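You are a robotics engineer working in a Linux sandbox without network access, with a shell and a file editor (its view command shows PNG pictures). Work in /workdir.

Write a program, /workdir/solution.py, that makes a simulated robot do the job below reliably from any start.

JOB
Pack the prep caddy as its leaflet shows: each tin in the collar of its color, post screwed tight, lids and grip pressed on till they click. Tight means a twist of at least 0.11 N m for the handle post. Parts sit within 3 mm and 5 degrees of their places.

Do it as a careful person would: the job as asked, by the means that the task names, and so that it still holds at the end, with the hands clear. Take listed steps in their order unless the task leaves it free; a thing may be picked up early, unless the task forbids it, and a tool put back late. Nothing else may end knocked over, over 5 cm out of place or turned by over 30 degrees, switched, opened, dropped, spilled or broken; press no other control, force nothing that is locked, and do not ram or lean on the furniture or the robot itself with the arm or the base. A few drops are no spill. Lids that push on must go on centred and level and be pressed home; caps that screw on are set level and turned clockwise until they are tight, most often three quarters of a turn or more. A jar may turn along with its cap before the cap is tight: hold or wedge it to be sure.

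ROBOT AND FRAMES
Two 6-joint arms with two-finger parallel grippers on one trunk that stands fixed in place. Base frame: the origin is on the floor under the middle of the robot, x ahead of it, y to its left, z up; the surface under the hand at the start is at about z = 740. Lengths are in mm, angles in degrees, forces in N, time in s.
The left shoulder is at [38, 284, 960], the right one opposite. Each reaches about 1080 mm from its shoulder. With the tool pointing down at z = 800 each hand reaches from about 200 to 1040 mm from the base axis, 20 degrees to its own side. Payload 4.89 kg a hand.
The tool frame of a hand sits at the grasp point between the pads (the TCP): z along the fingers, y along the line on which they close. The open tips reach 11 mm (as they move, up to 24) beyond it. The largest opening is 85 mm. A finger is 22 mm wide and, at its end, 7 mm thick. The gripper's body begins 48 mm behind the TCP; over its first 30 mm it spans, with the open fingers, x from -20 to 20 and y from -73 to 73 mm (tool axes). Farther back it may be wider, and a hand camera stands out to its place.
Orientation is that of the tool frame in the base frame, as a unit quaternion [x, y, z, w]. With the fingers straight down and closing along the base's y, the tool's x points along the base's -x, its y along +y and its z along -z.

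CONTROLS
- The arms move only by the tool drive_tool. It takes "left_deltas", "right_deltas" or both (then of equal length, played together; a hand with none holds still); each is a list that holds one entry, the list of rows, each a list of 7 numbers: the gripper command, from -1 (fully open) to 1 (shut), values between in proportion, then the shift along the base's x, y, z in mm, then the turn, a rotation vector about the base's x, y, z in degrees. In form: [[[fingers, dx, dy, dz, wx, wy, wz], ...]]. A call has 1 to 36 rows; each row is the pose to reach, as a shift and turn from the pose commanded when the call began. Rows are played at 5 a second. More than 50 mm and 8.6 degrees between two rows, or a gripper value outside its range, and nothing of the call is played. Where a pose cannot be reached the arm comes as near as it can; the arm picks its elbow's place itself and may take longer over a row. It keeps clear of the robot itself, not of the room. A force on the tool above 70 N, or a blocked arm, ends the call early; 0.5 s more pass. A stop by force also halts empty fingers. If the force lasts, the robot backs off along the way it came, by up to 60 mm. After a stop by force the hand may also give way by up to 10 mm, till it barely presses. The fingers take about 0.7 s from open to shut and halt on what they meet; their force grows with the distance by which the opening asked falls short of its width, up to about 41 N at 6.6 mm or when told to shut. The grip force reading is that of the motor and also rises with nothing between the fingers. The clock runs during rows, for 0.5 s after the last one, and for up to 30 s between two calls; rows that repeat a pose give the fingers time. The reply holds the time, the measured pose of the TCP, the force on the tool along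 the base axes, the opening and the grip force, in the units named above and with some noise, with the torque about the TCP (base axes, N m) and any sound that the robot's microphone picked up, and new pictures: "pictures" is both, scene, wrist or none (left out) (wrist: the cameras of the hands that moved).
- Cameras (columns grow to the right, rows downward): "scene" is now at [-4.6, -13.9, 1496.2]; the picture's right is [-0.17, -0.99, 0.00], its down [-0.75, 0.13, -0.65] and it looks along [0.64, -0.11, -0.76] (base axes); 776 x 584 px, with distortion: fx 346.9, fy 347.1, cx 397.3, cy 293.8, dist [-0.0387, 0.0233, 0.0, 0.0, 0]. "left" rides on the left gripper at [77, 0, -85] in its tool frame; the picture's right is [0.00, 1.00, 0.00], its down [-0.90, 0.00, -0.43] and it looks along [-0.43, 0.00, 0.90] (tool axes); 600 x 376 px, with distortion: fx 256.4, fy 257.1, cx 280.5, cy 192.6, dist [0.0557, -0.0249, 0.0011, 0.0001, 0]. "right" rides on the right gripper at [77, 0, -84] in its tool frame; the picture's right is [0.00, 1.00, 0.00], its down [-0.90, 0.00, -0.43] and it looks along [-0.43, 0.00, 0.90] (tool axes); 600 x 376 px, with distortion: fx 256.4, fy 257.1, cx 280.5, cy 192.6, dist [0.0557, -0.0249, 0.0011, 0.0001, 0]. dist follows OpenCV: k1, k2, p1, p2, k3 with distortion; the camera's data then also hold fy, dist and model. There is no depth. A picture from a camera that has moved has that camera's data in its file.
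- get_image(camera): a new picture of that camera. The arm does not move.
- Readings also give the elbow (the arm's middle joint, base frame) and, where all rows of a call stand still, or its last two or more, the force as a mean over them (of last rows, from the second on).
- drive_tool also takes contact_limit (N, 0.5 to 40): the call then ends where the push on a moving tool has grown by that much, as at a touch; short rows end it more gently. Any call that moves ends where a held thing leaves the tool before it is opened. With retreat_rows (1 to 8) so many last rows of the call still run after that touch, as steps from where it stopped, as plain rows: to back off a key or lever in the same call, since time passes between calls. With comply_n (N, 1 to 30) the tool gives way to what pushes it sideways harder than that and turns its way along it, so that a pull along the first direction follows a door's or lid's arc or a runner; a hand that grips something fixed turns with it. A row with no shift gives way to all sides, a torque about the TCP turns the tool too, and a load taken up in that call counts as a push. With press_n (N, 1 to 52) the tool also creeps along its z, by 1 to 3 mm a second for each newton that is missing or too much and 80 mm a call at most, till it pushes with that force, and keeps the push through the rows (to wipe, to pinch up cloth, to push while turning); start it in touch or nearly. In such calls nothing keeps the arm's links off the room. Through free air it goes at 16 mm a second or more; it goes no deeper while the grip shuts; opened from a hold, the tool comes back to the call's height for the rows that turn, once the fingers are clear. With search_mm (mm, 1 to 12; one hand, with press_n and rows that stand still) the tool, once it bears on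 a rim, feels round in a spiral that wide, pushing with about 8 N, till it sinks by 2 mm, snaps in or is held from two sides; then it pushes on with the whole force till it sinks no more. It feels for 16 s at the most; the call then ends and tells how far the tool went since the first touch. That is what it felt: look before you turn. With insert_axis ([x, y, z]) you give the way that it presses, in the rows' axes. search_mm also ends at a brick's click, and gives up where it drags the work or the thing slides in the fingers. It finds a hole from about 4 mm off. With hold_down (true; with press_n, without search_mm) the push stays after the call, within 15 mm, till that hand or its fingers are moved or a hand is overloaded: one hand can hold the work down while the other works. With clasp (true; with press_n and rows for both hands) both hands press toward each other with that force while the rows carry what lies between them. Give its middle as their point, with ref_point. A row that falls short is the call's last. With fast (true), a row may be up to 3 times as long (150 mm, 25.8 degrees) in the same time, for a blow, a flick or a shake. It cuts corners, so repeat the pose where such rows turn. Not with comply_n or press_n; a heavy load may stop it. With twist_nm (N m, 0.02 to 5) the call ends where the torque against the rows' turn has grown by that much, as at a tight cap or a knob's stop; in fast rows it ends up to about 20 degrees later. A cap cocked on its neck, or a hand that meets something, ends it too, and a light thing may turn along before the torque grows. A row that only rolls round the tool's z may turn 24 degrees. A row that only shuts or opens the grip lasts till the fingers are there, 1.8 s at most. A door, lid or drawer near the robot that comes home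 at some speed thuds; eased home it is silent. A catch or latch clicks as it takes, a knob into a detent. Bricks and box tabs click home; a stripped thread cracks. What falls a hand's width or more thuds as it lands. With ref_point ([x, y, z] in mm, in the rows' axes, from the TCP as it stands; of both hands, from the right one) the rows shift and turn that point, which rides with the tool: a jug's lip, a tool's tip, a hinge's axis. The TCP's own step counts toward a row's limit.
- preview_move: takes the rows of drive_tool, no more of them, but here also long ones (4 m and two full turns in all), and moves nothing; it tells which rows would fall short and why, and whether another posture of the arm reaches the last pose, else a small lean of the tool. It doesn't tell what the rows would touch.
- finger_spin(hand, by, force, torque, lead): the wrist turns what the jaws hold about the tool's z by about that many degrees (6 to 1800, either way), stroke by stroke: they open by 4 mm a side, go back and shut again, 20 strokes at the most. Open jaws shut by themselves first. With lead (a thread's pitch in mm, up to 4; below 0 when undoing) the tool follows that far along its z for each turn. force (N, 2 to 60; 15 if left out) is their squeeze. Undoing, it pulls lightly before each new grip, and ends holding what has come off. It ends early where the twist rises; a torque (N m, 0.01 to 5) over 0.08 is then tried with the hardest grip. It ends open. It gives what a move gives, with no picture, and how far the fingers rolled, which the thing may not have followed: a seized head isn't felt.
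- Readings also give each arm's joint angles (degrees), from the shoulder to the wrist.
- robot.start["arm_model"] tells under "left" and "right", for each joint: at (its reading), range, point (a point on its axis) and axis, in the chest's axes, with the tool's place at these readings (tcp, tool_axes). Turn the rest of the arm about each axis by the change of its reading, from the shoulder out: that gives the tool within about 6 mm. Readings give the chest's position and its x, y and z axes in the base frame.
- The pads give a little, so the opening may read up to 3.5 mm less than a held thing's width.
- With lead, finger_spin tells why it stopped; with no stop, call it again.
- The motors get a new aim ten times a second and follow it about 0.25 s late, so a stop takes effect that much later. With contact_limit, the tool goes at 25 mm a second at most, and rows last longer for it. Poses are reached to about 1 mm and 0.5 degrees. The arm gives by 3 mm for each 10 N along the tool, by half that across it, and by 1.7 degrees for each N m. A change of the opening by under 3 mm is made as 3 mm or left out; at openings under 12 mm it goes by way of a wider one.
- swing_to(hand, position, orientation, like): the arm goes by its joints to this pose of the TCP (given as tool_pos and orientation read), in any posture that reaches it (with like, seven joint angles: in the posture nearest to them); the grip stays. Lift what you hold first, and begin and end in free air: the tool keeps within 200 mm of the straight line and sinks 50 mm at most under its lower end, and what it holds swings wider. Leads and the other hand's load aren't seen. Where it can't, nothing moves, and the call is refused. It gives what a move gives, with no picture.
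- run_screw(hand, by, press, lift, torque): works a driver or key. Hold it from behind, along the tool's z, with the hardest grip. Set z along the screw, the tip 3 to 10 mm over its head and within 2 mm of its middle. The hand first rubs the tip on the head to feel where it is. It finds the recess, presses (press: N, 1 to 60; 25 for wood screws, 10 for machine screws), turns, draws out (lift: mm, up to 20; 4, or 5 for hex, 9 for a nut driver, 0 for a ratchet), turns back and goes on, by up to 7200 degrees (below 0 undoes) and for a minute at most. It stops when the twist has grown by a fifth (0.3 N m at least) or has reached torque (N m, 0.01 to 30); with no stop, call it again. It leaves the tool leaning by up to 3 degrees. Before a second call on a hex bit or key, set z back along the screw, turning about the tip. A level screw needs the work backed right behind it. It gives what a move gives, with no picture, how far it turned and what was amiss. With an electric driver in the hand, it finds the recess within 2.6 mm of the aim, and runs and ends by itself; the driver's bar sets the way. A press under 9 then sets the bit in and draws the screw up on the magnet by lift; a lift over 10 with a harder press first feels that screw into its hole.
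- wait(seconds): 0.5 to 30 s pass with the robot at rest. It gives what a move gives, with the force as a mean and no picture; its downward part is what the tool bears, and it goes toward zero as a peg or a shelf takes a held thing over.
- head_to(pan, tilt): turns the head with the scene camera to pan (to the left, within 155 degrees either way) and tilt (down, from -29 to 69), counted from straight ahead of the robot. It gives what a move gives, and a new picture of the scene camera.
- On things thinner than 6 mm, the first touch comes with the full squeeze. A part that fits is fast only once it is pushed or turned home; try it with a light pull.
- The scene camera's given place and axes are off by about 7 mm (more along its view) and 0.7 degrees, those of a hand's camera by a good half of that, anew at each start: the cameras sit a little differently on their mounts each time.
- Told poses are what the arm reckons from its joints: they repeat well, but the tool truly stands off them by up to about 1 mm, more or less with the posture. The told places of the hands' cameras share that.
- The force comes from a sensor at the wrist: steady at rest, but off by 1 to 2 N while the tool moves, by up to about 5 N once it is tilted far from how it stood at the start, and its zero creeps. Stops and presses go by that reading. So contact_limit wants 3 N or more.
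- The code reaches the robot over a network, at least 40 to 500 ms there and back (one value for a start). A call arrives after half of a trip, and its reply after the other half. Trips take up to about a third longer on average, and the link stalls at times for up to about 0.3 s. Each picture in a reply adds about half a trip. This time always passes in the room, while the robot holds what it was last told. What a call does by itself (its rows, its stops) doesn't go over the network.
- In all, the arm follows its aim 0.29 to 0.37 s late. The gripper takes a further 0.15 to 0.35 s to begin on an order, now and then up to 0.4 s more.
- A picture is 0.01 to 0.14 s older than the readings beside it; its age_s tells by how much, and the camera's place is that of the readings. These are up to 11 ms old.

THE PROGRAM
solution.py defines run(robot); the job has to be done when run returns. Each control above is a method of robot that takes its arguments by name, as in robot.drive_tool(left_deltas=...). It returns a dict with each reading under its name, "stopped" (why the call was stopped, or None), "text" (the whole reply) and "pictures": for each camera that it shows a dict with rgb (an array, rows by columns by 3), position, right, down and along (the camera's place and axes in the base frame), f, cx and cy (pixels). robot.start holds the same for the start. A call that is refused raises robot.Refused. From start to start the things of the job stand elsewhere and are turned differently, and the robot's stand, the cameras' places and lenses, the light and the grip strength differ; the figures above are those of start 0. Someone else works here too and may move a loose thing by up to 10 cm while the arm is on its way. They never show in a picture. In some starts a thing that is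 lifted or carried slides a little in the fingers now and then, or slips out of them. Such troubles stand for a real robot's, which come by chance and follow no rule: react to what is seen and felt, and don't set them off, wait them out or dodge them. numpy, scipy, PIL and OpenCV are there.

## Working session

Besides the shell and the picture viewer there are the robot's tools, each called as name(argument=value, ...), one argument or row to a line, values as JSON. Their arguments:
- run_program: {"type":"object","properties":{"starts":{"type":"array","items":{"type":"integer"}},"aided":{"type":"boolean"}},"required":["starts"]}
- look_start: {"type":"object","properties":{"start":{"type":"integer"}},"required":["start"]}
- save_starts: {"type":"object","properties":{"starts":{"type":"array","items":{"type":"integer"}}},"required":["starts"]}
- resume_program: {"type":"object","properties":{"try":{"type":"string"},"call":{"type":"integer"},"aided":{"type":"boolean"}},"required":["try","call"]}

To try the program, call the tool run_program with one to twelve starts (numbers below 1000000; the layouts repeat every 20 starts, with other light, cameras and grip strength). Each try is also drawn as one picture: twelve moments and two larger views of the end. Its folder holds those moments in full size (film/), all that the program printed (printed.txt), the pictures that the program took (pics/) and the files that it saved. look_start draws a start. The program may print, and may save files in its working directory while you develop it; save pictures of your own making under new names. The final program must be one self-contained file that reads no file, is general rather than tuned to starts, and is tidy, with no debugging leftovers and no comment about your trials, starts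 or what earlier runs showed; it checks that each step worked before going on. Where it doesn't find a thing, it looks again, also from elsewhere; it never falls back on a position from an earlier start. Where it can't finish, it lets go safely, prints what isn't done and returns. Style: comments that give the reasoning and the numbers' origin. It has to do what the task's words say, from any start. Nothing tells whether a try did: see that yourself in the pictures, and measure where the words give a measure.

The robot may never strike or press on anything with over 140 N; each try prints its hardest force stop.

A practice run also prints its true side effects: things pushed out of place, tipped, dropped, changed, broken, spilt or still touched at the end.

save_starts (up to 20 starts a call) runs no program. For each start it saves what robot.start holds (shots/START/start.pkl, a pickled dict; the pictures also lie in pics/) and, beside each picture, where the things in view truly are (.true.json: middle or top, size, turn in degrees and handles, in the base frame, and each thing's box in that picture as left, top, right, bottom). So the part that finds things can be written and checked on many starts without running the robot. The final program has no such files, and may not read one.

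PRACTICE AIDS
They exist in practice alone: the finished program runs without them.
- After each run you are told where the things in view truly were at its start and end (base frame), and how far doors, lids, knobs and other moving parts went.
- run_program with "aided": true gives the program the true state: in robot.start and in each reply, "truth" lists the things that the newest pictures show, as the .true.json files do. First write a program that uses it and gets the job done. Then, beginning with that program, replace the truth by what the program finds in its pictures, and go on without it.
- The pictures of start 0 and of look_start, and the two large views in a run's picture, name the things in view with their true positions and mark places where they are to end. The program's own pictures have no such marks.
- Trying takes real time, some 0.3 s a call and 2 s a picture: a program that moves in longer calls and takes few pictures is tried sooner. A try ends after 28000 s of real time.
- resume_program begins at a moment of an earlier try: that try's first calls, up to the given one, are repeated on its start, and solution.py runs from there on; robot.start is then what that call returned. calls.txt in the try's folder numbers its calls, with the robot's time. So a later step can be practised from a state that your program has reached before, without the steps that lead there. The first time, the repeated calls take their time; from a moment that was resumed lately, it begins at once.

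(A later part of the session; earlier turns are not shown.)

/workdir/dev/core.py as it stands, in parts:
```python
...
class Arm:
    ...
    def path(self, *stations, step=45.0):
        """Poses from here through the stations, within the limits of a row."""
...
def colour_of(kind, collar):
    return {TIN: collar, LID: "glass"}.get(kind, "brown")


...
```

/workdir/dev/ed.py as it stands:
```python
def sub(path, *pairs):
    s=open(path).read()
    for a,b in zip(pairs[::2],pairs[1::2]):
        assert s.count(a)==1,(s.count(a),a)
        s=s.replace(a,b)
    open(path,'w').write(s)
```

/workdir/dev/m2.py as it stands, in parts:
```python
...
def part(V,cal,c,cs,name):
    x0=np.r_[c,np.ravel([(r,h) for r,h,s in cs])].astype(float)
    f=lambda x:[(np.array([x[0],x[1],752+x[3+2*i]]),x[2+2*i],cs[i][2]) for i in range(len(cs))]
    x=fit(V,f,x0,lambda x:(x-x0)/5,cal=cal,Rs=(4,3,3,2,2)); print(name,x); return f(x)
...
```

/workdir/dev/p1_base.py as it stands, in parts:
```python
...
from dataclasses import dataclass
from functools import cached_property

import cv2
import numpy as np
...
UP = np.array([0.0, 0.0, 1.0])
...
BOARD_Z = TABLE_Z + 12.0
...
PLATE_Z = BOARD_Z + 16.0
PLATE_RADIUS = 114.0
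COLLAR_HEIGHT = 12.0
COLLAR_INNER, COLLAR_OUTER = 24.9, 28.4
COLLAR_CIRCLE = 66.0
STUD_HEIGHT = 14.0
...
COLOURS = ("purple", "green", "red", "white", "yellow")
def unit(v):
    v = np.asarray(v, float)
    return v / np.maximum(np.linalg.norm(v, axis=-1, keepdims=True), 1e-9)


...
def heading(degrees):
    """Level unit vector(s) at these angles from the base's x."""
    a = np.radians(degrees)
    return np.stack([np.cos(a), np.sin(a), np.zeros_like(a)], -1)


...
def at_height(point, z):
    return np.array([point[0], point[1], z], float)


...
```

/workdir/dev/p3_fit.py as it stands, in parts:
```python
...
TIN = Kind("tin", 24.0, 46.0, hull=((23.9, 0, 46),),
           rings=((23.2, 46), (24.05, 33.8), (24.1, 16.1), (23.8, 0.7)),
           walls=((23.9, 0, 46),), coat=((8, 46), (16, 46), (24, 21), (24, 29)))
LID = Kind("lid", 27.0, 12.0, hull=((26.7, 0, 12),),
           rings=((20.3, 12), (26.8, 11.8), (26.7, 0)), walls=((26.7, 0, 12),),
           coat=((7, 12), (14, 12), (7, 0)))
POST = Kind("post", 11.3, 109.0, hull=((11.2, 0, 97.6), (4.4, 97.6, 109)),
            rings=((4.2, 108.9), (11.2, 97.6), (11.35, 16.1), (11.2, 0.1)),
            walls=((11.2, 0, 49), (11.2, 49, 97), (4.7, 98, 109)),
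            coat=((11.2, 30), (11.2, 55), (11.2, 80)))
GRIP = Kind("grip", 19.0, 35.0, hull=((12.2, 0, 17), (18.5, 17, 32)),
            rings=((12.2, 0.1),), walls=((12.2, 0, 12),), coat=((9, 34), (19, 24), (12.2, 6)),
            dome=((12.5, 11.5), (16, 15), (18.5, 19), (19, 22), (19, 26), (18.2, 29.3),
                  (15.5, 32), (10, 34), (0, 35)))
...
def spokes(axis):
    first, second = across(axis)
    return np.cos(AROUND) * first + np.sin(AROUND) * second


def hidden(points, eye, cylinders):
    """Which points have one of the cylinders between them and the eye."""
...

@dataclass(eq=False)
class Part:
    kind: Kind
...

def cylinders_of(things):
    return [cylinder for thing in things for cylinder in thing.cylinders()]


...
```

```bash
cd /workdir && cat dev/p5_arm.py dev/p6_plan.py
```

```text
# ---------------------------------------------------------------- the arms

class Setback(Exception):
    """A step didn't go as it should; the part is looked for and taken anew."""


class Linkage:
    """An arm's kinematics from the robot's own model, for many poses at once."""

    ELBOW, WRIST, ROLL = 3, 5, 6

    def __init__(self, model, chest_position, chest_axes):
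        frame = np.array(chest_axes, float)
        self.home = np.array(model["at"], float)
        self.limits = np.array(model["range"], float)
        self.points = chest_position + np.array([*model["point"], model["tcp"]]) @ frame
        self.axes = unit(np.array([*model["axis"], *model["tool_axes"]]) @ frame)
        self.roll_sign = np.sign(self.axes[self.ROLL] @ self.axes[-1])

    def forward(self, joints):
        """Points of the joints and the TCP; axes of the joints and the tool."""
        points = np.tile(self.points, (len(joints), 1, 1))
        axes = np.tile(self.axes, (len(joints), 1, 1))
        for j in range(self.ROLL, -1, -1):
            spin = turn((joints[:, j] - self.home[j])[:, None] * self.axes[j]).transpose(0, 2, 1)
            points[:, j + 1:] = (points[:, j + 1:] - self.points[j]) @ spin + self.points[j]
            axes[:, j + 1:] = axes[:, j + 1:] @ spin
        return points, axes

    def solve(self, positions, tools):
        """Joint angles and joint places for tool poses, and which of them are in reach."""
        joints = np.tile(self.home, (len(positions), 1))
        lever = 200.0       # weighs the tool's direction against its place
        for _ in range(16):
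            points, axes = self.forward(joints)
            miss = np.hstack([positions - points[:, -1], lever * (tools[:, :, 2] - axes[:, -1])])
            hinges = axes[:, :self.ROLL]
            rates = np.dstack([np.cross(hinges, points[:, -1:] - points[:, :self.ROLL]),
                               lever * np.cross(hinges, axes[:, -1:])])
            step = np.degrees(np.linalg.solve(rates @ rates.transpose(0, 2, 1) + 50 * np.eye(6),
                                              rates @ miss[..., None]))[..., 0]
            joints[:, :self.ROLL] += step / np.maximum(abs(step).max(1, keepdims=True) / 20, 1)
            # With the elbow bent by 18 degrees, 10 mm of reach are left: more than
            # the model's 6 mm of error.
            joints[:, self.ELBOW] = np.maximum(joints[:, self.ELBOW], 18)
        roll = np.degrees(np.arctan2((tools[:, :, 0] * axes[:, -2]).sum(1),
                                     (tools[:, :, 0] * axes[:, -3]).sum(1)))
        joints[:, self.ROLL] = (joints[:, self.ROLL] + self.roll_sign * roll + 180) % 360 - 180
        moving = self.limits[:, 0] < self.limits[:, 1]
        spare = np.minimum(joints - self.limits[:, 0], self.limits[:, 1] - joints)[:, moving]
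        # Near a straight wrist, small turns of the tool need wide swings of the joints.
        bent = np.sin(np.radians(joints[:, self.WRIST])) > 0.35
        return joints, points, (np.linalg.norm(miss, axis=1) < 1) & (spare.min(1) > 8) & bent


def eased(count):
    """Fractions of a move that starts and ends gently; its top speed is 1.5 of the mean."""
    t = np.arange(1, count + 1) / count
    return t * t * (3 - 2 * t)


class Arm:
    """One hand: its moves, fingers and camera."""

    def __init__(self, robot, name):
        start = robot.start
        self.robot, self.name = robot, name
        self.side = 1 if name == "left" else -1
        self.linkage = Linkage(start["arm_model"][name], start["chest position"],
                               start["chest axes"])
        self.camera = Camera()
        self.reply = start
        self.aim = self.position, self.axes     # the commanded pose, which rows count from
        self.fingers = 1 - 2 * min(self.gap / FULL_GAP, 1)
        self.held_width = None
        self.sounds = []

    @property
    def position(self):
        return np.array(self.reply[f"{self.name}_tool_pos"], float)

    @property
    def axes(self):
        return Rotation.from_quat(self.reply[f"{self.name}_orientation"]).as_matrix()

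    @property
    def gap(self):
        return self.reply[f"{self.name}_finger_gap"]

    def take(self, reply, aim=None):
        """Take in a reply. Without an aim, the call has left the tool where it reads."""
        self.reply = reply
        if reply.get("heard"):
            self.sounds.append(str(reply["heard"]))
        position, axes = aim or (self.position, self.axes)
        # Poses are reached with some scatter, so the tally only leans toward a reading.
        self.aim = (position + 0.15 * (self.position - position),
                    turn(0.15 * turn_vector(self.axes @ axes.T)) @ axes)
        # The pads may read 3.5 mm under a held thing's width.
        if self.held_width and self.gap < self.held_width - 6:
            self.held_width = None
            raise Setback("it slipped out of the fingers")
        return reply

    def play(self, poses, **options):
        """Play poses as rows. True if the tool got to the last one."""
        position, axes = self.aim
        rows = [[float(x) for x in (self.fingers, *(p - position), *turn_vector(a @ axes.T))]
                for p, a in poses]
        reply = self.robot.drive_tool(**{f"{self.name}_deltas": [rows]}, **options)
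        miss = np.linalg.norm(reply[f"{self.name}_tool_pos"] - poses[-1][0])
        arrived = not reply["stopped"] and miss < 3 and "press_n" not in options
        self.take(reply, poses[-1] if arrived else None)
        return arrived

    def path(self, *stations, step=45.0):
        """Poses from here through the stations, within the limits of a row."""
        stations = [self.aim, *stations]
        rolls = self.linkage.solve(*map(np.array, zip(*stations)))[0][:, Linkage.ROLL]
        poses = []
        for (p0, a0), (p1, a1), change in zip(stations, stations[1:], np.diff(rolls)):
            tip = turn_vector(swing(a0[:, 2], a1[:, 2]))
            roll = turn_vector((turn(tip) @ a0).T @ a1)[2]
            # Roll the way round that keeps the last joint inside its range.
            roll += 360 * np.round((self.linkage.roll_sign * change - roll) / 360)
            rows = 1.5 * max(np.linalg.norm(p1 - p0) / step, np.linalg.norm([*tip, roll]) / 8.2)
            poses += [(p0 + t * (p1 - p0), turn(t * tip) @ a0 @ turn([0, 0, t * roll]))
                      for t in eased(int(rows) + 1)]
        return poses

    def move(self, *stations, step=45.0):
        # The last pose is repeated, as the arm follows a third of a second late.
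        poses = self.path(*stations, step=step)
        poses += poses[-1:]
        while poses:
            # A call has 36 rows at most; its turn is kept under half a circle.
            turned = [np.linalg.norm(turn_vector(a @ self.aim[1].T)) > 160 for _, a in poses[:35]]
            count = (turned + [True]).index(True) + 1
            if not self.play(poses[:count]):
                reason = self.reply["stopped"] or "out of reach"
                self.play([self.aim] * 4)       # lets the fingers show whether they are empty
                raise Setback(f"a move ended early: {reason}")
            poses = poses[count:]

    def feel(self, position, limit=5.0):
        """Go slowly to a place. True if something was touched on the way."""
        start, axes = self.aim
        count = min(int(np.linalg.norm(position - start) / 3) + 1, 36)
        poses = [(start + (position - start) * (i + 1) / count, axes) for i in range(count)]
        return not self.play(poses, contact_limit=limit)

    def press(self, force, **options):
        self.play([self.aim] * 8, press_n=force, insert_axis=[0, 0, -1], **options)

    def open_to(self, gap):
        fingers = 1 - 2 * min(gap / FULL_GAP, 1)
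        self.held_width = None
        if fingers != self.fingers:
            self.fingers = fingers
            self.play([self.aim])

    def grip(self, width):
        self.open_to(0)
        if not -4 < self.gap - width < 2.5:
            raise Setback(f"the fingers shut to {self.gap} mm, not {width:.0f}")
        self.held_width = width

    def look(self):
        picture = self.robot.get_image(camera=self.name)["pictures"][self.name]
        return View(picture, self.camera, (self.position, self.axes, self.gap))


# ---------------------------------------------------------------- planning

def hand_balls(gap):
    """The hand as balls (x, y, z, radius) in tool axes; the pads are bare points."""
    half, tip = gap / 2, tip_reach(gap)
    finger = [(x, half + out, tip - back, 0) for x in (-11, 0, 11)
              for back, out in ((0, 0), (0, 7), (12, 9), (24, 11), (36, 12))]
    finger += [(x, half + out, tip - 48, 11) for x in (-8, 8) for out in (8, 21)]
    finger += [(0, 53, -68, 21), (0, 27, -68, 21)]
    body = [(0, 0, -68, 21), (0, 0, -110, 42), (0, 0, -150, 44), (0, 0, -195, 48)]
    camera = [(82, 0, -97, 30), (50, 0, -115, 25)]
    return np.array(finger + [(x, -y, z, r) for x, y, z, r in finger] + body + camera, float)


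def part_balls(part):
    """Bare points round a part, in the frame that its pose is given in."""
    points = [foot + h * axis + radius * spokes(axis)[::6]
              for foot, axis, radius, length in part.cylinders() for h in (0, length / 2, length)]
    return np.pad(np.vstack(points), ((0, 0), (0, 1)))


def outside(*overhangs):
    """Distance from a body, given how far a point lies beyond each of its faces."""
    overhangs = np.array(overhangs)
    return np.linalg.norm(np.maximum(overhangs, 0), axis=0) + np.minimum(overhangs.max(0), 0)


class Scene:
    """Where everything was last seen."""

    def __init__(self, caddy):
        self.caddy = caddy
        self.board = self.leaflet = None
        self.loose = []
        self.fitted = []        # (kind, colour of the collar, if any)
        self.pins = []

    def seat(self, kind, colour=None):
        """A part as it sits when it is home; lid and grip overlap what bears them."""
        base = self.caddy.collar(colour) if colour else self.caddy.centre
        rise = {TIN: 0.0, LID: TIN.height - 9.0, POST: 0.0, GRIP: POST.height - 11.0}[kind]
        return Part(kind, colour_of(kind, colour), base + (rise + kind.height / 2) * UP, UP)

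    def parts(self, but=None):
        return [p for p in self.loose if p is not but] + [self.seat(*job) for job in self.fitted]

    def beyond_board(self, points):
        """How far points lie outside the board's edge, seen from above."""
        return outside(*np.moveaxis(abs(self.board.local(points)[..., :2]) - BOARD_HALF, -1, 0))

    def above_floor(self, points):
        return np.minimum(points[..., 2] - TABLE_Z,
                          outside(self.beyond_board(points), points[..., 2] - BOARD_Z))

    def from_things(self, points, but=None):
        x, y, z = np.moveaxis(self.leaflet.local(points), -1, 0)
        run, half_width, rise = LEAFLET_SHAPE[2]
        distance = outside((z * run - x * rise) / np.hypot(run, rise), abs(y) - half_width, z - rise)
        # The leaflet's stand is 193 mm deep; what lies behind it hasn't been looked at.
        distance = np.minimum(distance, 193 - x)
        for foot, axis, radius, length in cylinders_of([self.caddy, *self.parts(but)]) + self.pins:
            height = (points - foot) @ axis
            out = np.linalg.norm(points - foot - height[..., None] * axis, axis=-1)
            distance = np.minimum(distance, outside(out - radius, abs(height - length / 2) - length / 2))
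        return distance

    def room(self, arm, positions, tools, balls, but=None):
        """Free millimetres round hand and wrist at each pose; -99 where it can't be taken."""
        _, joints, in_reach = arm.linkage.solve(positions, tools)
        points = positions[:, None] + balls[:, :3] @ tools.transpose(0, 2, 1)
        # The wrist's housings: at its first two joints, and behind the tool.
        wrist = np.stack([joints[:, 4], joints[:, 5], positions - 250 * tools[:, :, 2]], 1)
        points, radii = np.hstack([points, wrist]), np.r_[balls[:, 3], 70, 70, 62]
        over_floor = self.above_floor(points) - np.where(radii > 0, radii + 5, 0.3)
        free = (self.from_things(points, but) - radii).min(1)
        return np.where(in_reach & (over_floor.min(1) > 0), free, -99.0)

    def free_spots(self, part):
        """Level, open places on the board or just before it, the handiest first."""
        grid = level_grid(self.board.centre - [70, 0, 0], 150, 320, 20).reshape(-1, 3)
        edge = self.beyond_board(grid)
        grid[:, 2] = np.where(edge > 0, TABLE_Z, BOARD_Z)
        free = self.from_things(np.c_[grid[:, :2], np.full(len(grid), BOARD_Z + 6)], part)
        size = np.hypot(part.kind.radius, part.kind.height / 2)
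        cost = (np.linalg.norm(grid - part.centre, axis=1) - 4 * np.minimum(free, 110)
                + 0.5 * np.linalg.norm(grid - self.caddy.centre, axis=1))
        spots = []
        for i in np.argsort(cost):
            if (abs(edge[i]) > size + 20 and free[i] > size + 25
                    and all(level_distance(grid[i], s) > 90 for s in spots)):
                spots.append(grid[i])
        return spots[:5]


def colour_of(kind, collar):
    return {TIN: collar, LID: "glass"}.get(kind, "brown")


@dataclass
class Plan:
    """One carry: the tool's poses where it takes the part and where it leaves it."""
    arm: Arm
    pick: tuple
    gap: float
    place: tuple
    goal: Part
    cost: float


# Height on the axis at which the pads hold a part, and how far the tips go past it.
# The tips stay above the collars with a tin and above the lids with the post.
HOLDS = {TIN: (30.0, 11.0), LID: (8.0, 6.0), POST: (78.0, 15.0), GRIP: (24.0, 14.0)}
LET_GO = 10.0            # the fingers open by this much to leave a part
STEEPEST = 56.0          # beyond this lean the hand's body meets the table


def holding_poses(part, pitches):
    """Tool poses round a part's axis, for each pitch about the closing line.

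    Flat pads hold a round part at any such pitch. So the same grip can take a
    part that leans or lies, or reach a far collar with the hand leaning.
    """
    kind = part.kind
    level = np.cross(part.axis, UP) if 3 < part.tilt < 177 else across(part.axis)[1]
    closing = turn(np.arange(0, 360, 15)[:, None] * part.axis) @ unit(level)
    straight = np.stack([np.cross(closing, -part.axis), closing,
                         np.broadcast_to(-part.axis, closing.shape)], -1)
    tools = straight @ turn(pitches[:, None] * [0, 1, 0])[:, None]
    height, bite = HOLDS[kind]
    sin, cos = abs(np.sin(np.radians(pitches))), np.cos(np.radians(pitches))
    # The pads' corners, 11 mm to each side, keep 2 mm from whatever the part rests on.
    depth = np.where(cos > 0, height, kind.height - height)
    bite = np.minimum(bite, (depth - 2 - 11 * sin) / np.maximum(abs(cos), 0.01))
    bite = np.where(sin < 0.5, bite, np.minimum(
        bite, (kind.radius - 2 - 11 * abs(cos)) / np.maximum(sin, 0.01)))
    back = (tip_reach(2 * kind.radius) - bite)[:, None, None]
    return part.foot + height * part.axis - back * tools[..., 2], tools


def pose_costs(scene, arm, part, pose, pitches, gap):
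    """Poses that hold the part as it is in pose, and how awkward each one is."""
    positions, tools = holding_poses(pose, pitches)
    lean = np.degrees(np.arccos(np.clip(-tools[..., 2, 2], -1, 1)))
    usable = lean < STEEPEST
    # The fingers come and go along the tool's axis, and shut in between.
    balls = np.vstack([hand_balls(2 * part.kind.radius),
                       *(hand_balls(gap) - [0, 0, back, 0] for back in (0, 35))])
    room = np.full(lean.shape, -99.0)
    if usable.any():
        at, axes = positions[usable], tools[usable]
        above = arm.linkage.solve(at + 70 * UP, axes)[2]
        room[usable] = np.where(above, scene.room(arm, at, axes, balls, part), -99.0)
    yaw = np.degrees(np.arccos(np.clip(tools[..., 1, 1], -1, 1)))
    cost = 2 * np.maximum(14 - room, 0) + 0.004 * lean ** 2 + 0.04 * yaw
    return positions, tools, np.where(room > 2, cost, np.inf)


def plan_carry(scene, arm, part, goal, most_pitch):
    """The best way for an arm to bring a part into the goal's pose, or None."""
    pitches = np.arange(-most_pitch, most_pitch + 1, 7.5)
    width = 2 * part.kind.radius
    place = pose_costs(scene, arm, part, goal, pitches, width + LET_GO)
    plans = []
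    for margin, penalty in ((22, 0), (12, 6)):
        pick = pose_costs(scene, arm, part, part, pitches, width + margin)
        cost = pick[2].min(1) + place[2].min(1) + 0.3 * np.minimum(abs(pitches), 30) + penalty
        i = cost.argmin()
        a, b = pick[2][i].argmin(), place[2][i].argmin()
        plans.append(Plan(arm, (pick[0][i, a], pick[1][i, a]), width + margin,
                          (place[0][i, b], place[1][i, b]), goal, cost[i]))
    return cheapest(plans)


def cheapest(plans):
    return min((p for p in plans if p and np.isfinite(p.cost)), key=lambda p: p.cost, default=None)


def plan_fitting(scene, arms, part, seat):
    """A carry straight to the seat. The pitch is kept small, or a push would turn the part."""
    arms = sorted(arms, key=lambda arm: arm.side * (scene.caddy.centre[1] - part.centre[1]))
    for arm in arms:
        plan = plan_carry(scene, arm, part, seat, 22.5)
        if plan:
            return plan
    return None


def plan_restaging(scene, arms, part, seat, may_lay=True):
    """A carry to a free place from which the part can go on.

    It is stood upright if the hand can do that. Otherwise it is laid down with
    its top toward the robot, where a leaning hand can take it.
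    """
    arms = sorted(arms, key=lambda arm: arm.side * (scene.caddy.centre[1] - part.centre[1]))
    spots = scene.free_spots(part)
    for axes in ([UP], heading(np.array([120.0, 180.0, 240.0])))[:1 + may_lay]:
        for arm in arms:
            for spot in spots:
                goals = [part.posed(spot + resting_height(part.kind, a) * UP, a) for a in axes]
                plans = [plan_carry(scene, arm, part, goal, 180) for goal in goals]
                for plan in filter(None, plans):
                    after = copy(scene)
                    after.loose = [plan.goal if p is part else p for p in scene.loose]
                    onward = (plan_fitting(after, arms, plan.goal, seat) if plan.goal.tilt < 1 else
                              plan_restaging(after, [arm], plan.goal, seat, may_lay=False))
                    plan.cost += onward.cost if onward else np.inf
                if cheapest(plans):
                    return cheapest(plans)
    return None
```

```bash
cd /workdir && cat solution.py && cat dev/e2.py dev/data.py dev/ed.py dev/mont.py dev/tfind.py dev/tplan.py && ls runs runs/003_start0
```

```text
"""Pack the prep caddy in the order of its leaflet: tins, lids, post, grip.

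Every part is round, so a pose is a middle point and an axis. Poses come from
fitting the parts' outlines to the edges in the hand cameras' pictures, once
these cameras have been calibrated on the caddy's collars. A part is looked at
again just before it is gripped, measured in the fingers just before it is
fitted, and checked where it sits. Units: mm, degrees, N.
"""
from dataclasses import dataclass

import cv2
import numpy as np
from scipy.ndimage import gaussian_filter1d, map_coordinates, maximum_filter
from scipy.spatial.transform import Rotation

# ---------------------------------------------------------------- geometry

UP = np.array([0.0, 0.0, 1.0])
FINGERS_DOWN = np.diag([-1.0, 1.0, -1.0])

# The table's height is given with the job. All other sizes are those of the
# kit, as measured in calibrated close-ups.
TABLE_Z = 740.0
BOARD_Z = TABLE_Z + 12.0
BOARD_HALF = np.array([140.0, 370.0])
PLATE_Z = BOARD_Z + 16.0
PLATE_RADIUS = 114.0
COLLAR_HEIGHT = 12.0
COLLAR_INNER, COLLAR_OUTER = 24.9, 28.4
COLLAR_CIRCLE = 66.0
STUD_HEIGHT = 14.0
# The collars, counter-clockwise from above, as the leaflet draws them.
COLOURS = ("purple", "green", "red", "white", "yellow")


def unit(v):
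    v = np.asarray(v, float)
    return v / np.maximum(np.linalg.norm(v, axis=-1, keepdims=True), 1e-9)


def turn(vector):
    return Rotation.from_rotvec(np.asarray(vector, float), degrees=True).as_matrix()


def turn_vector(matrix):
    return Rotation.from_matrix(matrix).as_rotvec(degrees=True)


def angle_between(a, b):
    return float(np.degrees(np.arccos(np.clip(unit(a) @ unit(b), -1.0, 1.0))))


def heading(degrees):
    """Level unit vector(s) at these angles from the base's x."""
    a = np.radians(degrees)
    return np.stack([np.cos(a), np.sin(a), np.zeros_like(a)], -1)


def across(axis):
    """Two unit vectors that make a right-handed frame with the axis."""
    first = unit(np.cross([0.0, 1.0, 0.0] if abs(axis[1]) < 0.9 else UP, axis))
    return first, np.cross(axis, first)


def swing(a, b):
    """The shortest rotation that takes direction a to direction b."""
    pivot = np.cross(a, b)
    if np.linalg.norm(pivot) < 1e-6:
        pivot = across(a)[0]
    return turn(unit(pivot) * angle_between(a, b))


def downward(yaw=0.0, pitch=0.0):
    """Tool axes with the fingers down, tipped ahead by pitch, turned by yaw."""
    return turn([0, 0, yaw]) @ turn([0, -pitch, 0]) @ FINGERS_DOWN


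def at_height(point, z):
    return np.array([point[0], point[1], z], float)


def level_distance(a, b):
    return float(np.hypot(a[0] - b[0], a[1] - b[1]))


# ---------------------------------------------------------------- pictures

class Camera:
    """What is learnt about a camera: its true seat and its colour cast."""

    def __init__(self):
        self.seat = np.zeros(6)   # shift and turn from the told pose, own axes
        self.cast = np.zeros(2)


class View:
    """One picture with its geometry and the maps that the searches use."""

    def __init__(self, picture, camera, tool=None):
        self.camera = camera
        self.tool = tool          # (TCP, axes, finger gap) for a hand camera
        self.rgb = np.asarray(picture["rgb"])
        self.told_position = np.asarray(picture["position"], float)
        self.told_axes = np.column_stack([picture[k] for k in ("right", "down", "along")])
        self.focal = np.array([picture["f"], picture.get("fy", picture["f"])])
        self.centre = np.array([picture["cx"], picture["cy"]])
        self.dist = np.asarray(picture.get("dist", np.zeros(5)), float)
        # Log brightness and two log colour ratios: exposure and colour cast
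        # only add constants to these, so their edges don't depend on either.
        log = np.log(cv2.GaussianBlur(self.rgb.astype(np.float32), (0, 0), 0.7) + 12)
        self.tones = np.dstack([0.5 * log.mean(2), log[..., 0] - log[..., 1],
                                log[..., 2] - log[..., 1]])
        self.clear = np.ones(self.rgb.shape[:2], np.uint8)

    @property
    def position(self):
        return self.told_position + self.told_axes @ self.camera.seat[:3]

    def project(self, points):
        q = (points - self.position) @ (self.told_axes @ turn(self.camera.seat[3:]))
        depth = np.maximum(q[..., 2], 1.0)
        x, y = q[..., 0] / depth, q[..., 1] / depth
        k1, k2, p1, p2, k3 = self.dist
        # Beyond the picture's corners the lens polynomial would fold back.
        r2 = np.minimum(x * x + y * y, 2.5)
        gain = 1 + r2 * (k1 + r2 * (k2 + r2 * k3))
        xc, yc = np.clip(x, -2, 2), np.clip(y, -2, 2)
        bent = np.stack([x * gain + 2 * p1 * xc * yc + p2 * (r2 + 2 * xc * xc),
                         y * gain + 2 * p2 * xc * yc + p1 * (r2 + 2 * yc * yc)], -1)
        return bent * self.focal + self.centre

    def shows(self, pixels):
        return sample(self.clear, pixels, cv2.INTER_NEAREST) > 0


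def sample(image, pixels, method=cv2.INTER_LINEAR):
    """The image's values at a list or a grid of pixel places."""
    grid = np.clip(pixels, -9999, 9999).astype(np.float32)
    if grid.size == 0:
        return np.zeros(grid.shape[:-1] + image.shape[2:], image.dtype)
    values = cv2.remap(image, grid.reshape(len(grid), -1, 2), None, method,
                       borderMode=cv2.BORDER_REPLICATE)
    return values.reshape(grid.shape[:-1] + image.shape[2:])


def level_grid(middle, half_x, half_y, step):
    x, y = np.meshgrid(np.arange(-half_x, half_x + 1, step),
                       np.arange(-half_y, half_y + 1, step), indexing="ij")
    return np.stack([x, y, np.zeros_like(x)], -1) + np.asarray(middle, float)


# Which way each collar's colour lies from the plate's wood, in the two ratios.
COLLAR_HUES = unit([(0.15, 1.0), (-1.0, 0.0), (1.0, 0.1), (-0.7, 0.7), (0.0, -1.0)])


def collar_maps(view, grid, step):
    """For each colour, how much each grid point looks like its collar's middle."""
    span = np.arange(-40, 41, step)
    radius = np.hypot(*np.meshgrid(span, span))
    ring = (abs(radius - 26.5) < 3.5).astype(np.float32)
    beside = ((abs(radius - 26.5) > 7) & (abs(radius - 26.5) < 13)).astype(np.float32)
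    pixels = view.project(grid)
    contrast = cv2.filter2D(sample(view.tones[..., 1:], pixels), -1,
                            ring / ring.sum() - beside / beside.sum())
    contrast *= view.shows(pixels)[..., None]
    off_hue = abs(contrast @ (COLLAR_HUES[:, ::-1] * [1, -1]).T)
    return np.moveaxis(np.maximum(contrast @ COLLAR_HUES.T - 0.5 * off_hue, 0), -1, 0)


def spot_caddy(view):
    """Middle, turn and strength of the best ring of five collars in a picture."""
    step = 2.5
    grid = level_grid([700, 0, PLATE_Z + COLLAR_HEIGHT / 2], 400, 500, step)
    # Roots, so that five fair matches outweigh one strong one.
    maps = [np.sqrt(maximum_filter(m, 3)) for m in collar_maps(view, grid, step)]
    best = (None, 0.0, 0.0)
    for yaw in range(0, 360, 4):
        shifts = np.round(heading(yaw + 72.0 * np.arange(5)) * COLLAR_CIRCLE / step)
        total = sum(np.roll(m, -s[:2].astype(int), (0, 1)) for m, s in zip(maps, shifts)) / 5
        peak = np.unravel_index(total.argmax(), total.shape)
        if total[peak] > best[2]:
            best = (at_height(grid[peak], PLATE_Z), float(yaw), float(total[peak]))
    return best


import numpy as np, cv2, pickle
from scipy.spatial.transform import Rotation as Rot
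DOWN = np.diag([-1.0, 1.0, -1.0])
def rot(v): return Rot.from_rotvec(np.asarray(v, float), degrees=True).as_matrix()
def rotvec(R): return Rot.from_matrix(R).as_rotvec(degrees=True)
def down(yaw=0, pitch=0): return rot([0,0,yaw]) @ rot([0,-pitch,0]) @ DOWN
def gcmd(w): return float(np.clip(1 - 2*w/85.0, -1, 1))
class B:
    def __init__(s, robot):
        s.r = robot; s.st = dict(robot.start); s.g = {'left': -1.0, 'right': -1.0}; s.log = []
    def upd(s, rep):
        s.st.update(rep); return rep
    def pose(s, h): return np.array(s.st[h+'_tool_pos']), Rot.from_quat(s.st[h+'_orientation']).as_matrix()
    def rows(s, h, rows, **k):
        return s.upd(s.r.drive_tool(**{h+'_deltas': [[[float(x) for x in r] for r in rows]]}, **k))
    def go(s, h, p=None, R=None, g=None, step=40, ang=8, hold=0, **k):
        p0, R0 = s.pose(h)
        if g is not None: s.g[h] = g
        d = np.zeros(3) if p is None else np.array(p, float) - p0
        w = np.zeros(3) if R is None else rotvec(R @ R0.T)
        n = int(max(1, np.ceil(np.linalg.norm(d)/step), np.ceil(np.linalg.norm(w)/ang)))
        rows = [[s.g[h], *(d*i/n), *(w*i/n)] for i in range(1, n+1)]
        rows += [rows[-1]]*hold
        rep = s.rows(h, rows, **k)
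        p1, R1 = s.pose(h)
        if abs(p1-p0-d).max()>2: print(h[0], rep['time_s'], p1, 'e', np.round(p1-p0-d, 1), 'F', rep[h+'_ft_force'], 'gap', rep[h+'_finger_gap'], rep[h+'_grip_force'], rep['stopped'] or '')
        return rep
    def snap(s, cam, tag):
        rep = s.r.get_image(camera=cam)
        pic = dict(rep['pictures'][cam]); pic['tag'] = tag; pic['cam'] = cam; pic['truth'] = rep.get('truth')
        if cam != 'scene': pic['tcp'], pic['R'] = s.pose(cam)
        s.log.append(pic); return pic
    def save(s): pickle.dump(s.log, open('log.pkl', 'wb'))
def run(robot):
    import builtins
    b = B(robot)
    C=max((spot_caddy(View(robot.start['pictures'][c],Camera())) for c in ('left','right')),key=lambda r:r[2])[0]
    def look(h,dx,dy,z,yaw,pitch,tag):
        r=b.go(h,[C[0]+dx,C[1]+dy,z],down(yaw,pitch),hold=2,pictures='wrist')
        p=dict(r['pictures'][h]); p.update(tag=tag,cam=h,truth=r.get('truth'),gap=r[h+'_finger_gap']); p['tcp'],p['R']=b.pose(h); b.log.append(p)
    for h,s in (('left',1),('right',-1)): b.go(h,[480,C[1]+s*330,1000],down())
    for h,s in (('right',-1),('left',1)):
        for v in [(0,0,930,0,0),(0,0,885,80,0),(0,0,885,-80,0),(0,0,825,0,0),(-40,0,840,0,25),(30,0,860,0,-20)]: look(h,*v,'cal')
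        b.go(h,[C[0],C[1],950],down())
        for dx,dy in [(140,190),(0,190),(-140,190),(-140,360),(0,360),(140,360)]: look(h,dx,s*dy,950,0,0,'survey')
        b.go(h,[480,C[1]+s*330,1000],down())
    b.save()
STD=('time_s','left_','right_','chest','head')
def extra(rep):
    t=[l for l in rep['text'].split('\n') if not l.startswith(STD) or 'mean' in l]
    if t: print('   >>',t, [k for k in rep if not k.startswith(STD) and k not in('text','stopped','pictures','truth')])
def run(robot):
    b = B(robot)
    def go(*a,**k):
        r=b.go(*a,**k); extra(r); return r
    C=np.array([623.35,-45.5])
    col=lambda k: C+66*np.array([np.cos(np.radians(180+72*k)),np.sin(np.radians(180+72*k))])
    tins=[((542.4,222.5),0,0),((649.3,116.5),1,1.2),((623.3,194.5),2,2),((756,285),3,3),((553.3,124.5),4,0)]
    h='left'
    for (x,y),k,off in tins:
        print('TIN',k,off)
        go(h,[x,y,860],down(),g=-1); b.snap(h,'pre')
        go(h,[x,y,793],down()); go(h,[x,y,793],down()); go(h,g=1); go(h,[x,y,880]); b.snap(h,'held')
        c=col(k)+[off,0]
        go(h,[*c,880]); go(h,[*c,826],down()); go(h,[*c,826]); b.snap(h,'over')
        r=go(h,[*c,805],step=3,contact_limit=6)
        if b.pose(h)[0][2]>813:
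            r=b.rows(h,[[1,0,0,0,0,0,0]]*5,press_n=12,search_mm=4); extra(r); print(b.pose(h)[0],r[h+'_ft_force'],r['time_s'])
        b.snap(h,'in')
        go(h,g=gcmd(60)); go(h,[*c,880]); b.snap(h,'after')
    go(h,[520,250,980])
    h='right'
    for (x,y),k,off in [((623.3,-280.5),0,0),((671,-365),1,2)]:
        print('LID',k,off)
        go(h,[x,y,900],down(),g=gcmd(72)); go(h,[x,y,800]); b.snap(h,'pre')
        go(h,g=gcmd(60)); go(h,[x,y,780]); go(h,[x,y,765],step=2,contact_limit=4)
        go(h,[x,y,775.5]); go(h,g=1); go(h,[x,y,900]); b.snap(h,'held')
        c=col(k)+[off,0]
        go(h,[560,-150,900]); go(h,[*c,870]); go(h,[*c,845],down()); go(h,[*c,845]); b.snap(h,'over')
        go(h,[*c,820],step=2,contact_limit=5)
        if off:
            r=b.rows(h,[[1,0,0,0,0,0,0]]*5,press_n=45,search_mm=4); extra(r); print(b.pose(h)[0],r[h+'_ft_force'],r['time_s'])
        else:
            for i in range(12):
                r=b.rows(h,[[1,0,0,-2,0,0,0]]*3); extra(r); print(b.pose(h)[0],r[h+'_ft_force'])
                if abs(r[h+'_ft_force'][2])>48: break
        b.snap(h,'in')
        go(h,b.pose(h)[0]+[0,0,10]); go(h,g=gcmd(66)); go(h,[*c,900]); b.snap(h,'after'); go(h,[560,-150,900])
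    print('POST')
    P=[708.35,-205.5]
    go(h,[*P,920],down(),g=gcmd(50)); b.snap(h,'pre'); go(h,[*P,838]); go(h,g=1); go(h,[*P,920]); b.snap(h,'held')
    go(h,[*C,920]); go(h,[*C,873],down()); go(h,[*C,873]); b.snap(h,'over')
    go(h,[*C,850],step=2,contact_limit=5); b.snap(h,'in')
    for i in range(2):
        r=b.upd(robot.finger_spin(hand=h,by=1440,force=30,torque=0.2,lead=1.25)); extra(r); print(b.pose(h)[0],r['stopped'],r[h+'_ft_force'],r[h+'_torque'],r[h+'_finger_gap'],r['time_s'],r['right_joint angles'])
        b.snap(h,'spun')
    go(h,g=gcmd(50)); go(h,[*C,930]); go(h,[*C,930],down()); b.snap(h,'after')
    print('GRIP')
    P=[713.35,-270.5]
    go(h,[*P,930],g=gcmd(65)); go(h,[*P,830]); b.snap(h,'pre'); go(h,[*P,782]); go(h,g=1); go(h,[*P,930]); b.snap(h,'held')
    go(h,[*C,930]); go(h,[*C,915],down()); go(h,[*C,915]); b.snap(h,'over')
    go(h,[*C,890],step=2,contact_limit=5)
    for i in range(14):
        r=b.rows(h,[[1,0,0,-2,0,0,0]]*3); extra(r); print(b.pose(h)[0],r[h+'_ft_force'])
        if abs(r[h+'_ft_force'][2])>48: break
    go(h,b.pose(h)[0]+[0,0,10]); go(h,g=gcmd(60)); go(h,[*C,970]); b.snap(h,'after')
    go(h,[520,-300,1000]); b.snap('scene','end')
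    b.save()
import sys,pickle,time,glob,json; sys.path.insert(0,'dev')
from core import *
from mont import mont
np.set_printoptions(precision=2,suppress=True,linewidth=200)
NAMES={'onion':(TIN,'purple'),'poblano':(TIN,'green'),'chile':(TIN,'red'),'beans':(TIN,'white'),'garlic':(TIN,'yellow'),'lid':(LID,'glass'),'post':(POST,'brown'),'grip':(GRIP,'brown')}
def truth(s):
    T={}
    for c in ['scene','left','right']:
        for t in json.load(open(f'shots/{s%20}/pics/000_{c}.true.json'))['things']: T[(t['name'],tuple(t['centre']))]=t
    return list(T.values())
def surveys():
    cal=pickle.load(open('dev/cal004.pkl','rb'))
    for f in sorted(glob.glob('runs/004*/log.pkl')):
        L=pickle.load(open(f,'rb')); s=int(f.split('start')[1].split('/')[0]); V={}
        for h in ('left','right'):
            cam=Camera(); cam.seat,c,w=cal[f,h]; cam.cast=w[1:]-[0.13,-0.09]
            V[h]=[View(p,cam,(p['tcp'],p['R'],p['gap'])) for p in L if p['cam']==h]
        yield s,V,c
def draw(view,things,box=None,k=2,others=()):
    im=cv2.resize(view.rgb,None,fx=k,fy=k,interpolation=cv2.INTER_CUBIC)
    for t in things:
        _,px,_,l=trace(view,t,others)
        for u in px[:,::2][l[:,::2]>0]: cv2.circle(im,tuple(np.round(u*k+(k-1)/2).astype(int)),1,(0,255,255),-1)
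    if box:
        u=np.round(view.project(things[0].centre)*k).astype(int); im=np.pad(im,((box*k,)*2,(box*k,)*2,(0,0))); u=np.clip(u,0,[600*k,376*k]); im=im[u[1]:u[1]+2*box*k,u[0]:u[0]+2*box*k]
    return im
def sub(path, *pairs):
    s=open(path).read()
    for a,b in zip(pairs[::2],pairs[1::2]):
        assert s.count(a)==1,(s.count(a),a)
        s=s.replace(a,b)
    open(path,'w').write(s)
import cv2, numpy as np
def mont(ims, cols, path, scale=1.0, rgb=True):
    ims=[cv2.resize(i,None,fx=scale,fy=scale,interpolation=cv2.INTER_CUBIC if scale>1 else cv2.INTER_AREA) if scale!=1 else i for i in ims]
    H=max(i.shape[0] for i in ims); W=max(i.shape[1] for i in ims)
    rows=(len(ims)+cols-1)//cols
    out=np.zeros((rows*H,cols*W,3),np.uint8)
    for k,i in enumerate(ims): out[k//cols*H:k//cols*H+i.shape[0],k%cols*W:k%cols*W+i.shape[1]]=i
    cv2.imwrite(path,out[...,::-1] if rgb else out)
from data import *
for s,V,c in surveys():
    t0=time.time(); A=V['left'][6:]+V['right'][6:]
    board=find_board(A,c); leaf=find_leaflet([V[h][i] for h in V for i in (0,6,11)],board); t1=time.time()
    T=truth(s)
    print(s,'board',board.centre[:2]-c.centre[:2],round(board.yaw,1),round(board.quality,2),'leaf',leaf.centre[:2],round(leaf.yaw,1),round(leaf.quality,2),[(t['centre'],t['yaw']) for t in T if 'leaf' in t['name']],round(t1-t0,1))
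    F=find_parts(V['left'][6:],[(TIN,k) for k in COLOURS],c.centre+[0,290,0],(260,260),c,leaf,[])+find_parts(V['right'][6:],[(LID,'glass')]*5+[(POST,'brown'),(GRIP,'brown')],c.centre-[0,290,0],(260,260),c,leaf,[])
    o=[]
    for t in T:
        n=t['name'].split()[-1]
        if n not in NAMES: continue
        m=[p for p in F if (p.kind,p.colour)==NAMES[n] and level_distance(p.centre,t['centre'])<25]
        o.append(f"{n} MISS" if not m else f"{n[:3]} {np.linalg.norm(m[0].centre-t['centre']):.1f}/{m[0].tilt-t['tilt']:.0f}/{m[0].quality:.2f}"+(str(m[0].axis) if t['tilt']>45 else ''))
    print('   ',' '.join(o),round(time.time()-t1,1))
from data import *
class Rb: pass
def mkscene(s):
    T=truth(s); post=[t for t in T if 'post' in t['name']][0]; c=at_height(np.array(post['centre'])+[-85,160,0],PLATE_Z)
    sc=Scene(Caddy(c,180.)); sc.board=Panel(BOARD_SHAPE,at_height(c,BOARD_Z)); sc.leaflet=Panel(LEAFLET_SHAPE,at_height(c+[150,0,0],TABLE_Z))
    for t in T:
        n=t['name'].split()[-1]
        if n=='leaflet': sc.leaflet.centre=at_height(np.array(t['centre'])-[95,0,0],TABLE_Z)
        if n not in NAMES: continue
        p=np.array(t['centre']); d=abs(p-c)[:2]-BOARD_HALF; o=np.zeros(3); o[d.argmax()]=np.sign((p-c)[d.argmax()])
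        a=np.radians(t['tilt']); sc.loose.append(Part(*NAMES[n],p,np.sin(a)*o+np.cos(a)*UP))
    return sc
def desc(pl,part):
    f=lambda R:f"l{angle_between(R[:,2],-UP):.0f}y{np.degrees(np.arctan2(-R[0,1],R[1,1])):.0f}"
    return f"{pl.arm.name[0]}:{f(pl.pick[1])}>{f(pl.place[1])} g{pl.gap:.0f} c{pl.cost:.0f}"
if __name__=='__main__':
  for s in range(20):
    r=Rb(); r.start=pickle.load(open(f'shots/{s}/start.pkl','rb')); arms=[Arm(r,'left'),Arm(r,'right')]; sc=mkscene(s); o=[]; t0=time.time()
    if s==0: print(arms[1].linkage.solve(np.array([[720,-30.7,960.6]]),downward(0,45)[None])[0],'[26.1, 33.4, 0.0, 96.2, 171.4, 108.1, 19.3]')
    for job in [(TIN,c) for c in COLOURS]+[(LID,c) for c in COLOURS]+[(POST,None),(GRIP,None)]:
        seat=sc.seat(*job); part=[p for p in sc.loose if (p.kind,p.colour)==(seat.kind,seat.colour)][0]; txt=f'{part}(T{part.tilt:.0f})'
        for i in range(4):
            pl=plan_fitting(sc,arms,part,seat)
            if pl: txt+=' '+desc(pl,part); break
            pl=plan_restaging(sc,arms,part,seat)
            if not pl: txt+=' NOPLAN'; break
            txt+=' via '+desc(pl,part)+str((pl.goal.centre-sc.caddy.centre).round()); k=sc.loose.index(part); sc.loose[k]=part=pl.goal
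        if not pl or pl.cost>12 or 'via' in txt: o.append(txt)
        sc.loose.remove(part); sc.fitted.append(job)
    print(s,round(time.time()-t0,1),'; '.join(o))
runs:
002_start0
003_start0
004_start22
004_start23
004_start25
004_start29
004_start31
004_start32
004_start34
004_start36

runs/003_start0:
calls.txt
film
film.png
log.pkl
pics
printed.txt
solution.py
```

View /workdir/start0/pics/000_scene.png

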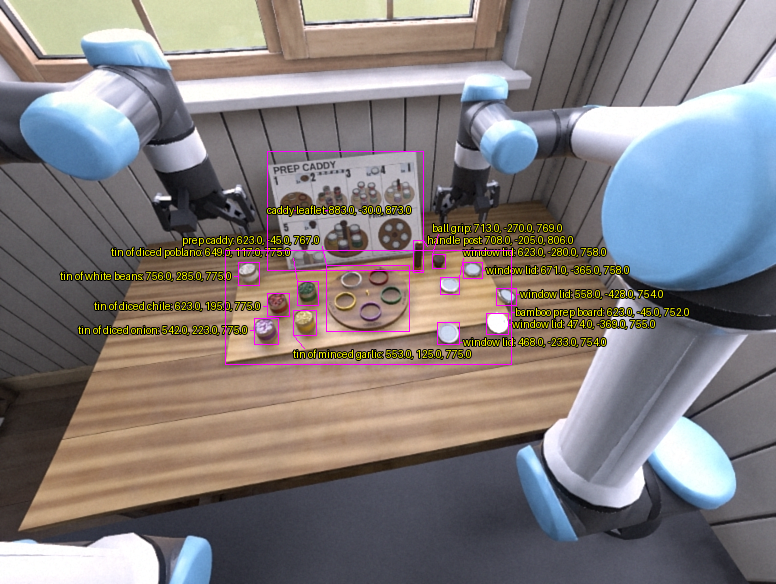

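```bash
cd /workdir && ls runs/003_start0/pics | head -8; head -12 runs/003_start0/calls.txt | cut -c1-150; df -h . | tail -1
python - <<'E'
import sys; sys.path.insert(0,'dev')
from ed import sub
sub('dev/p1_base.py','from dataclasses import dataclass\n','from dataclasses import dataclass, replace\n',
    'from functools import cached_property\n','from functools import cached_property\nfrom itertools import product\n')
s=open('dev/p3_fit.py').read()
a=s.index('@dataclass(eq=False)\nclass Caddy:'); b=s.index('def cylinders_of')
s=s[:a]+'''def colour_of(kind, collar):
    return {TIN: collar, LID: "glass"}.get(kind, "brown")


@dataclass(eq=False)
class Caddy:
    """The caddy with what has been fitted to it, as one body."""
    centre: np.ndarray       # middle of the plate's top
    yaw: float               # direction of the purple collar
    quality: float = 0.0
    fitted: tuple = ()       # the steps done: (kind, colour of the collar, if any)

    def collar(self, colour):
        return self.centre + COLLAR_CIRCLE * heading(self.yaw + 72.0 * COLOURS.index(colour))

    def seat(self, kind, collar):
        """A part as it sits when it is home; lid and grip overlap what bears them."""
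        base = self.collar(collar) if collar else self.centre
        rise = {TIN: 0.0, LID: TIN.height - 9.0, POST: 0.0, GRIP: POST.height - 11.0}[kind]
        return Part(kind, colour_of(kind, collar), base + (rise + kind.height / 2) * UP, UP)

    def parts(self):
        return [self.seat(*step) for step in self.fitted]

    def nudged(self, step):
        return replace(self, centre=self.centre + step[:3], yaw=self.yaw + step[5])

    def cylinders(self):
        return [(at_height(self.centre, BOARD_Z), UP, PLATE_RADIUS, PLATE_Z - BOARD_Z),
                (self.centre, UP, 4.0, STUD_HEIGHT),
                *((self.collar(c), UP, COLLAR_OUTER, COLLAR_HEIGHT) for c in COLOURS),
                *cylinders_of(self.parts())]

    def outline(self, eye):
        """Where collars meet wood in the picture, the plate's far rim, and the parts."""
        top = COLLAR_HEIGHT * UP
        rings = [(self.centre - UP, PLATE_RADIUS - 0.3, -1)]
        for colour in COLOURS:
            foot = self.collar(colour)
            rings += [(foot + top, COLLAR_OUTER, -1), (foot, COLLAR_OUTER, 1),
                      (foot + top, COLLAR_INNER, 1), (foot, COLLAR_INNER, -1)]
        out = spokes(UP)
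        points = np.array([middle + radius * out for middle, radius, _ in rings])
        sides = np.array([side for _, _, side in rings])[:, None]
        facing = sides * (unit(eye - points) * out).sum(-1) > 0.05
        curves = [(points, np.broadcast_to(np.cross(UP, out), points.shape),
                   facing & ~hidden(points, eye, cylinders_of(self.parts())))]
        for points, tangents, facing in (part.outline(eye) for part in self.parts()):
            curves.append((points, tangents, facing & ~hidden(points, eye, self.cylinders())))
        return tuple(map(np.concatenate, zip(*curves)))


'''+s[b:]
open('dev/p3_fit.py','w').write(s)
E
```

```text
000_left.json
000_left.png
000_right.json
000_right.png
000_scene.json
000_scene.png
002_left.json
002_left.png
1 1.9 s drive_tool
2 2.0 s get_image
3 3.2 s drive_tool
4 4.1 s drive_tool
5 6.2 s drive_tool
6 7.6 s drive_tool
7 7.7 s get_image
8 9.9 s drive_tool
9 11.0 s drive_tool
10 11.9 s drive_tool
11 12.1 s get_image
12 14.4 s drive_tool
/dev/vda        252G  1.8G   80G   3% /
```

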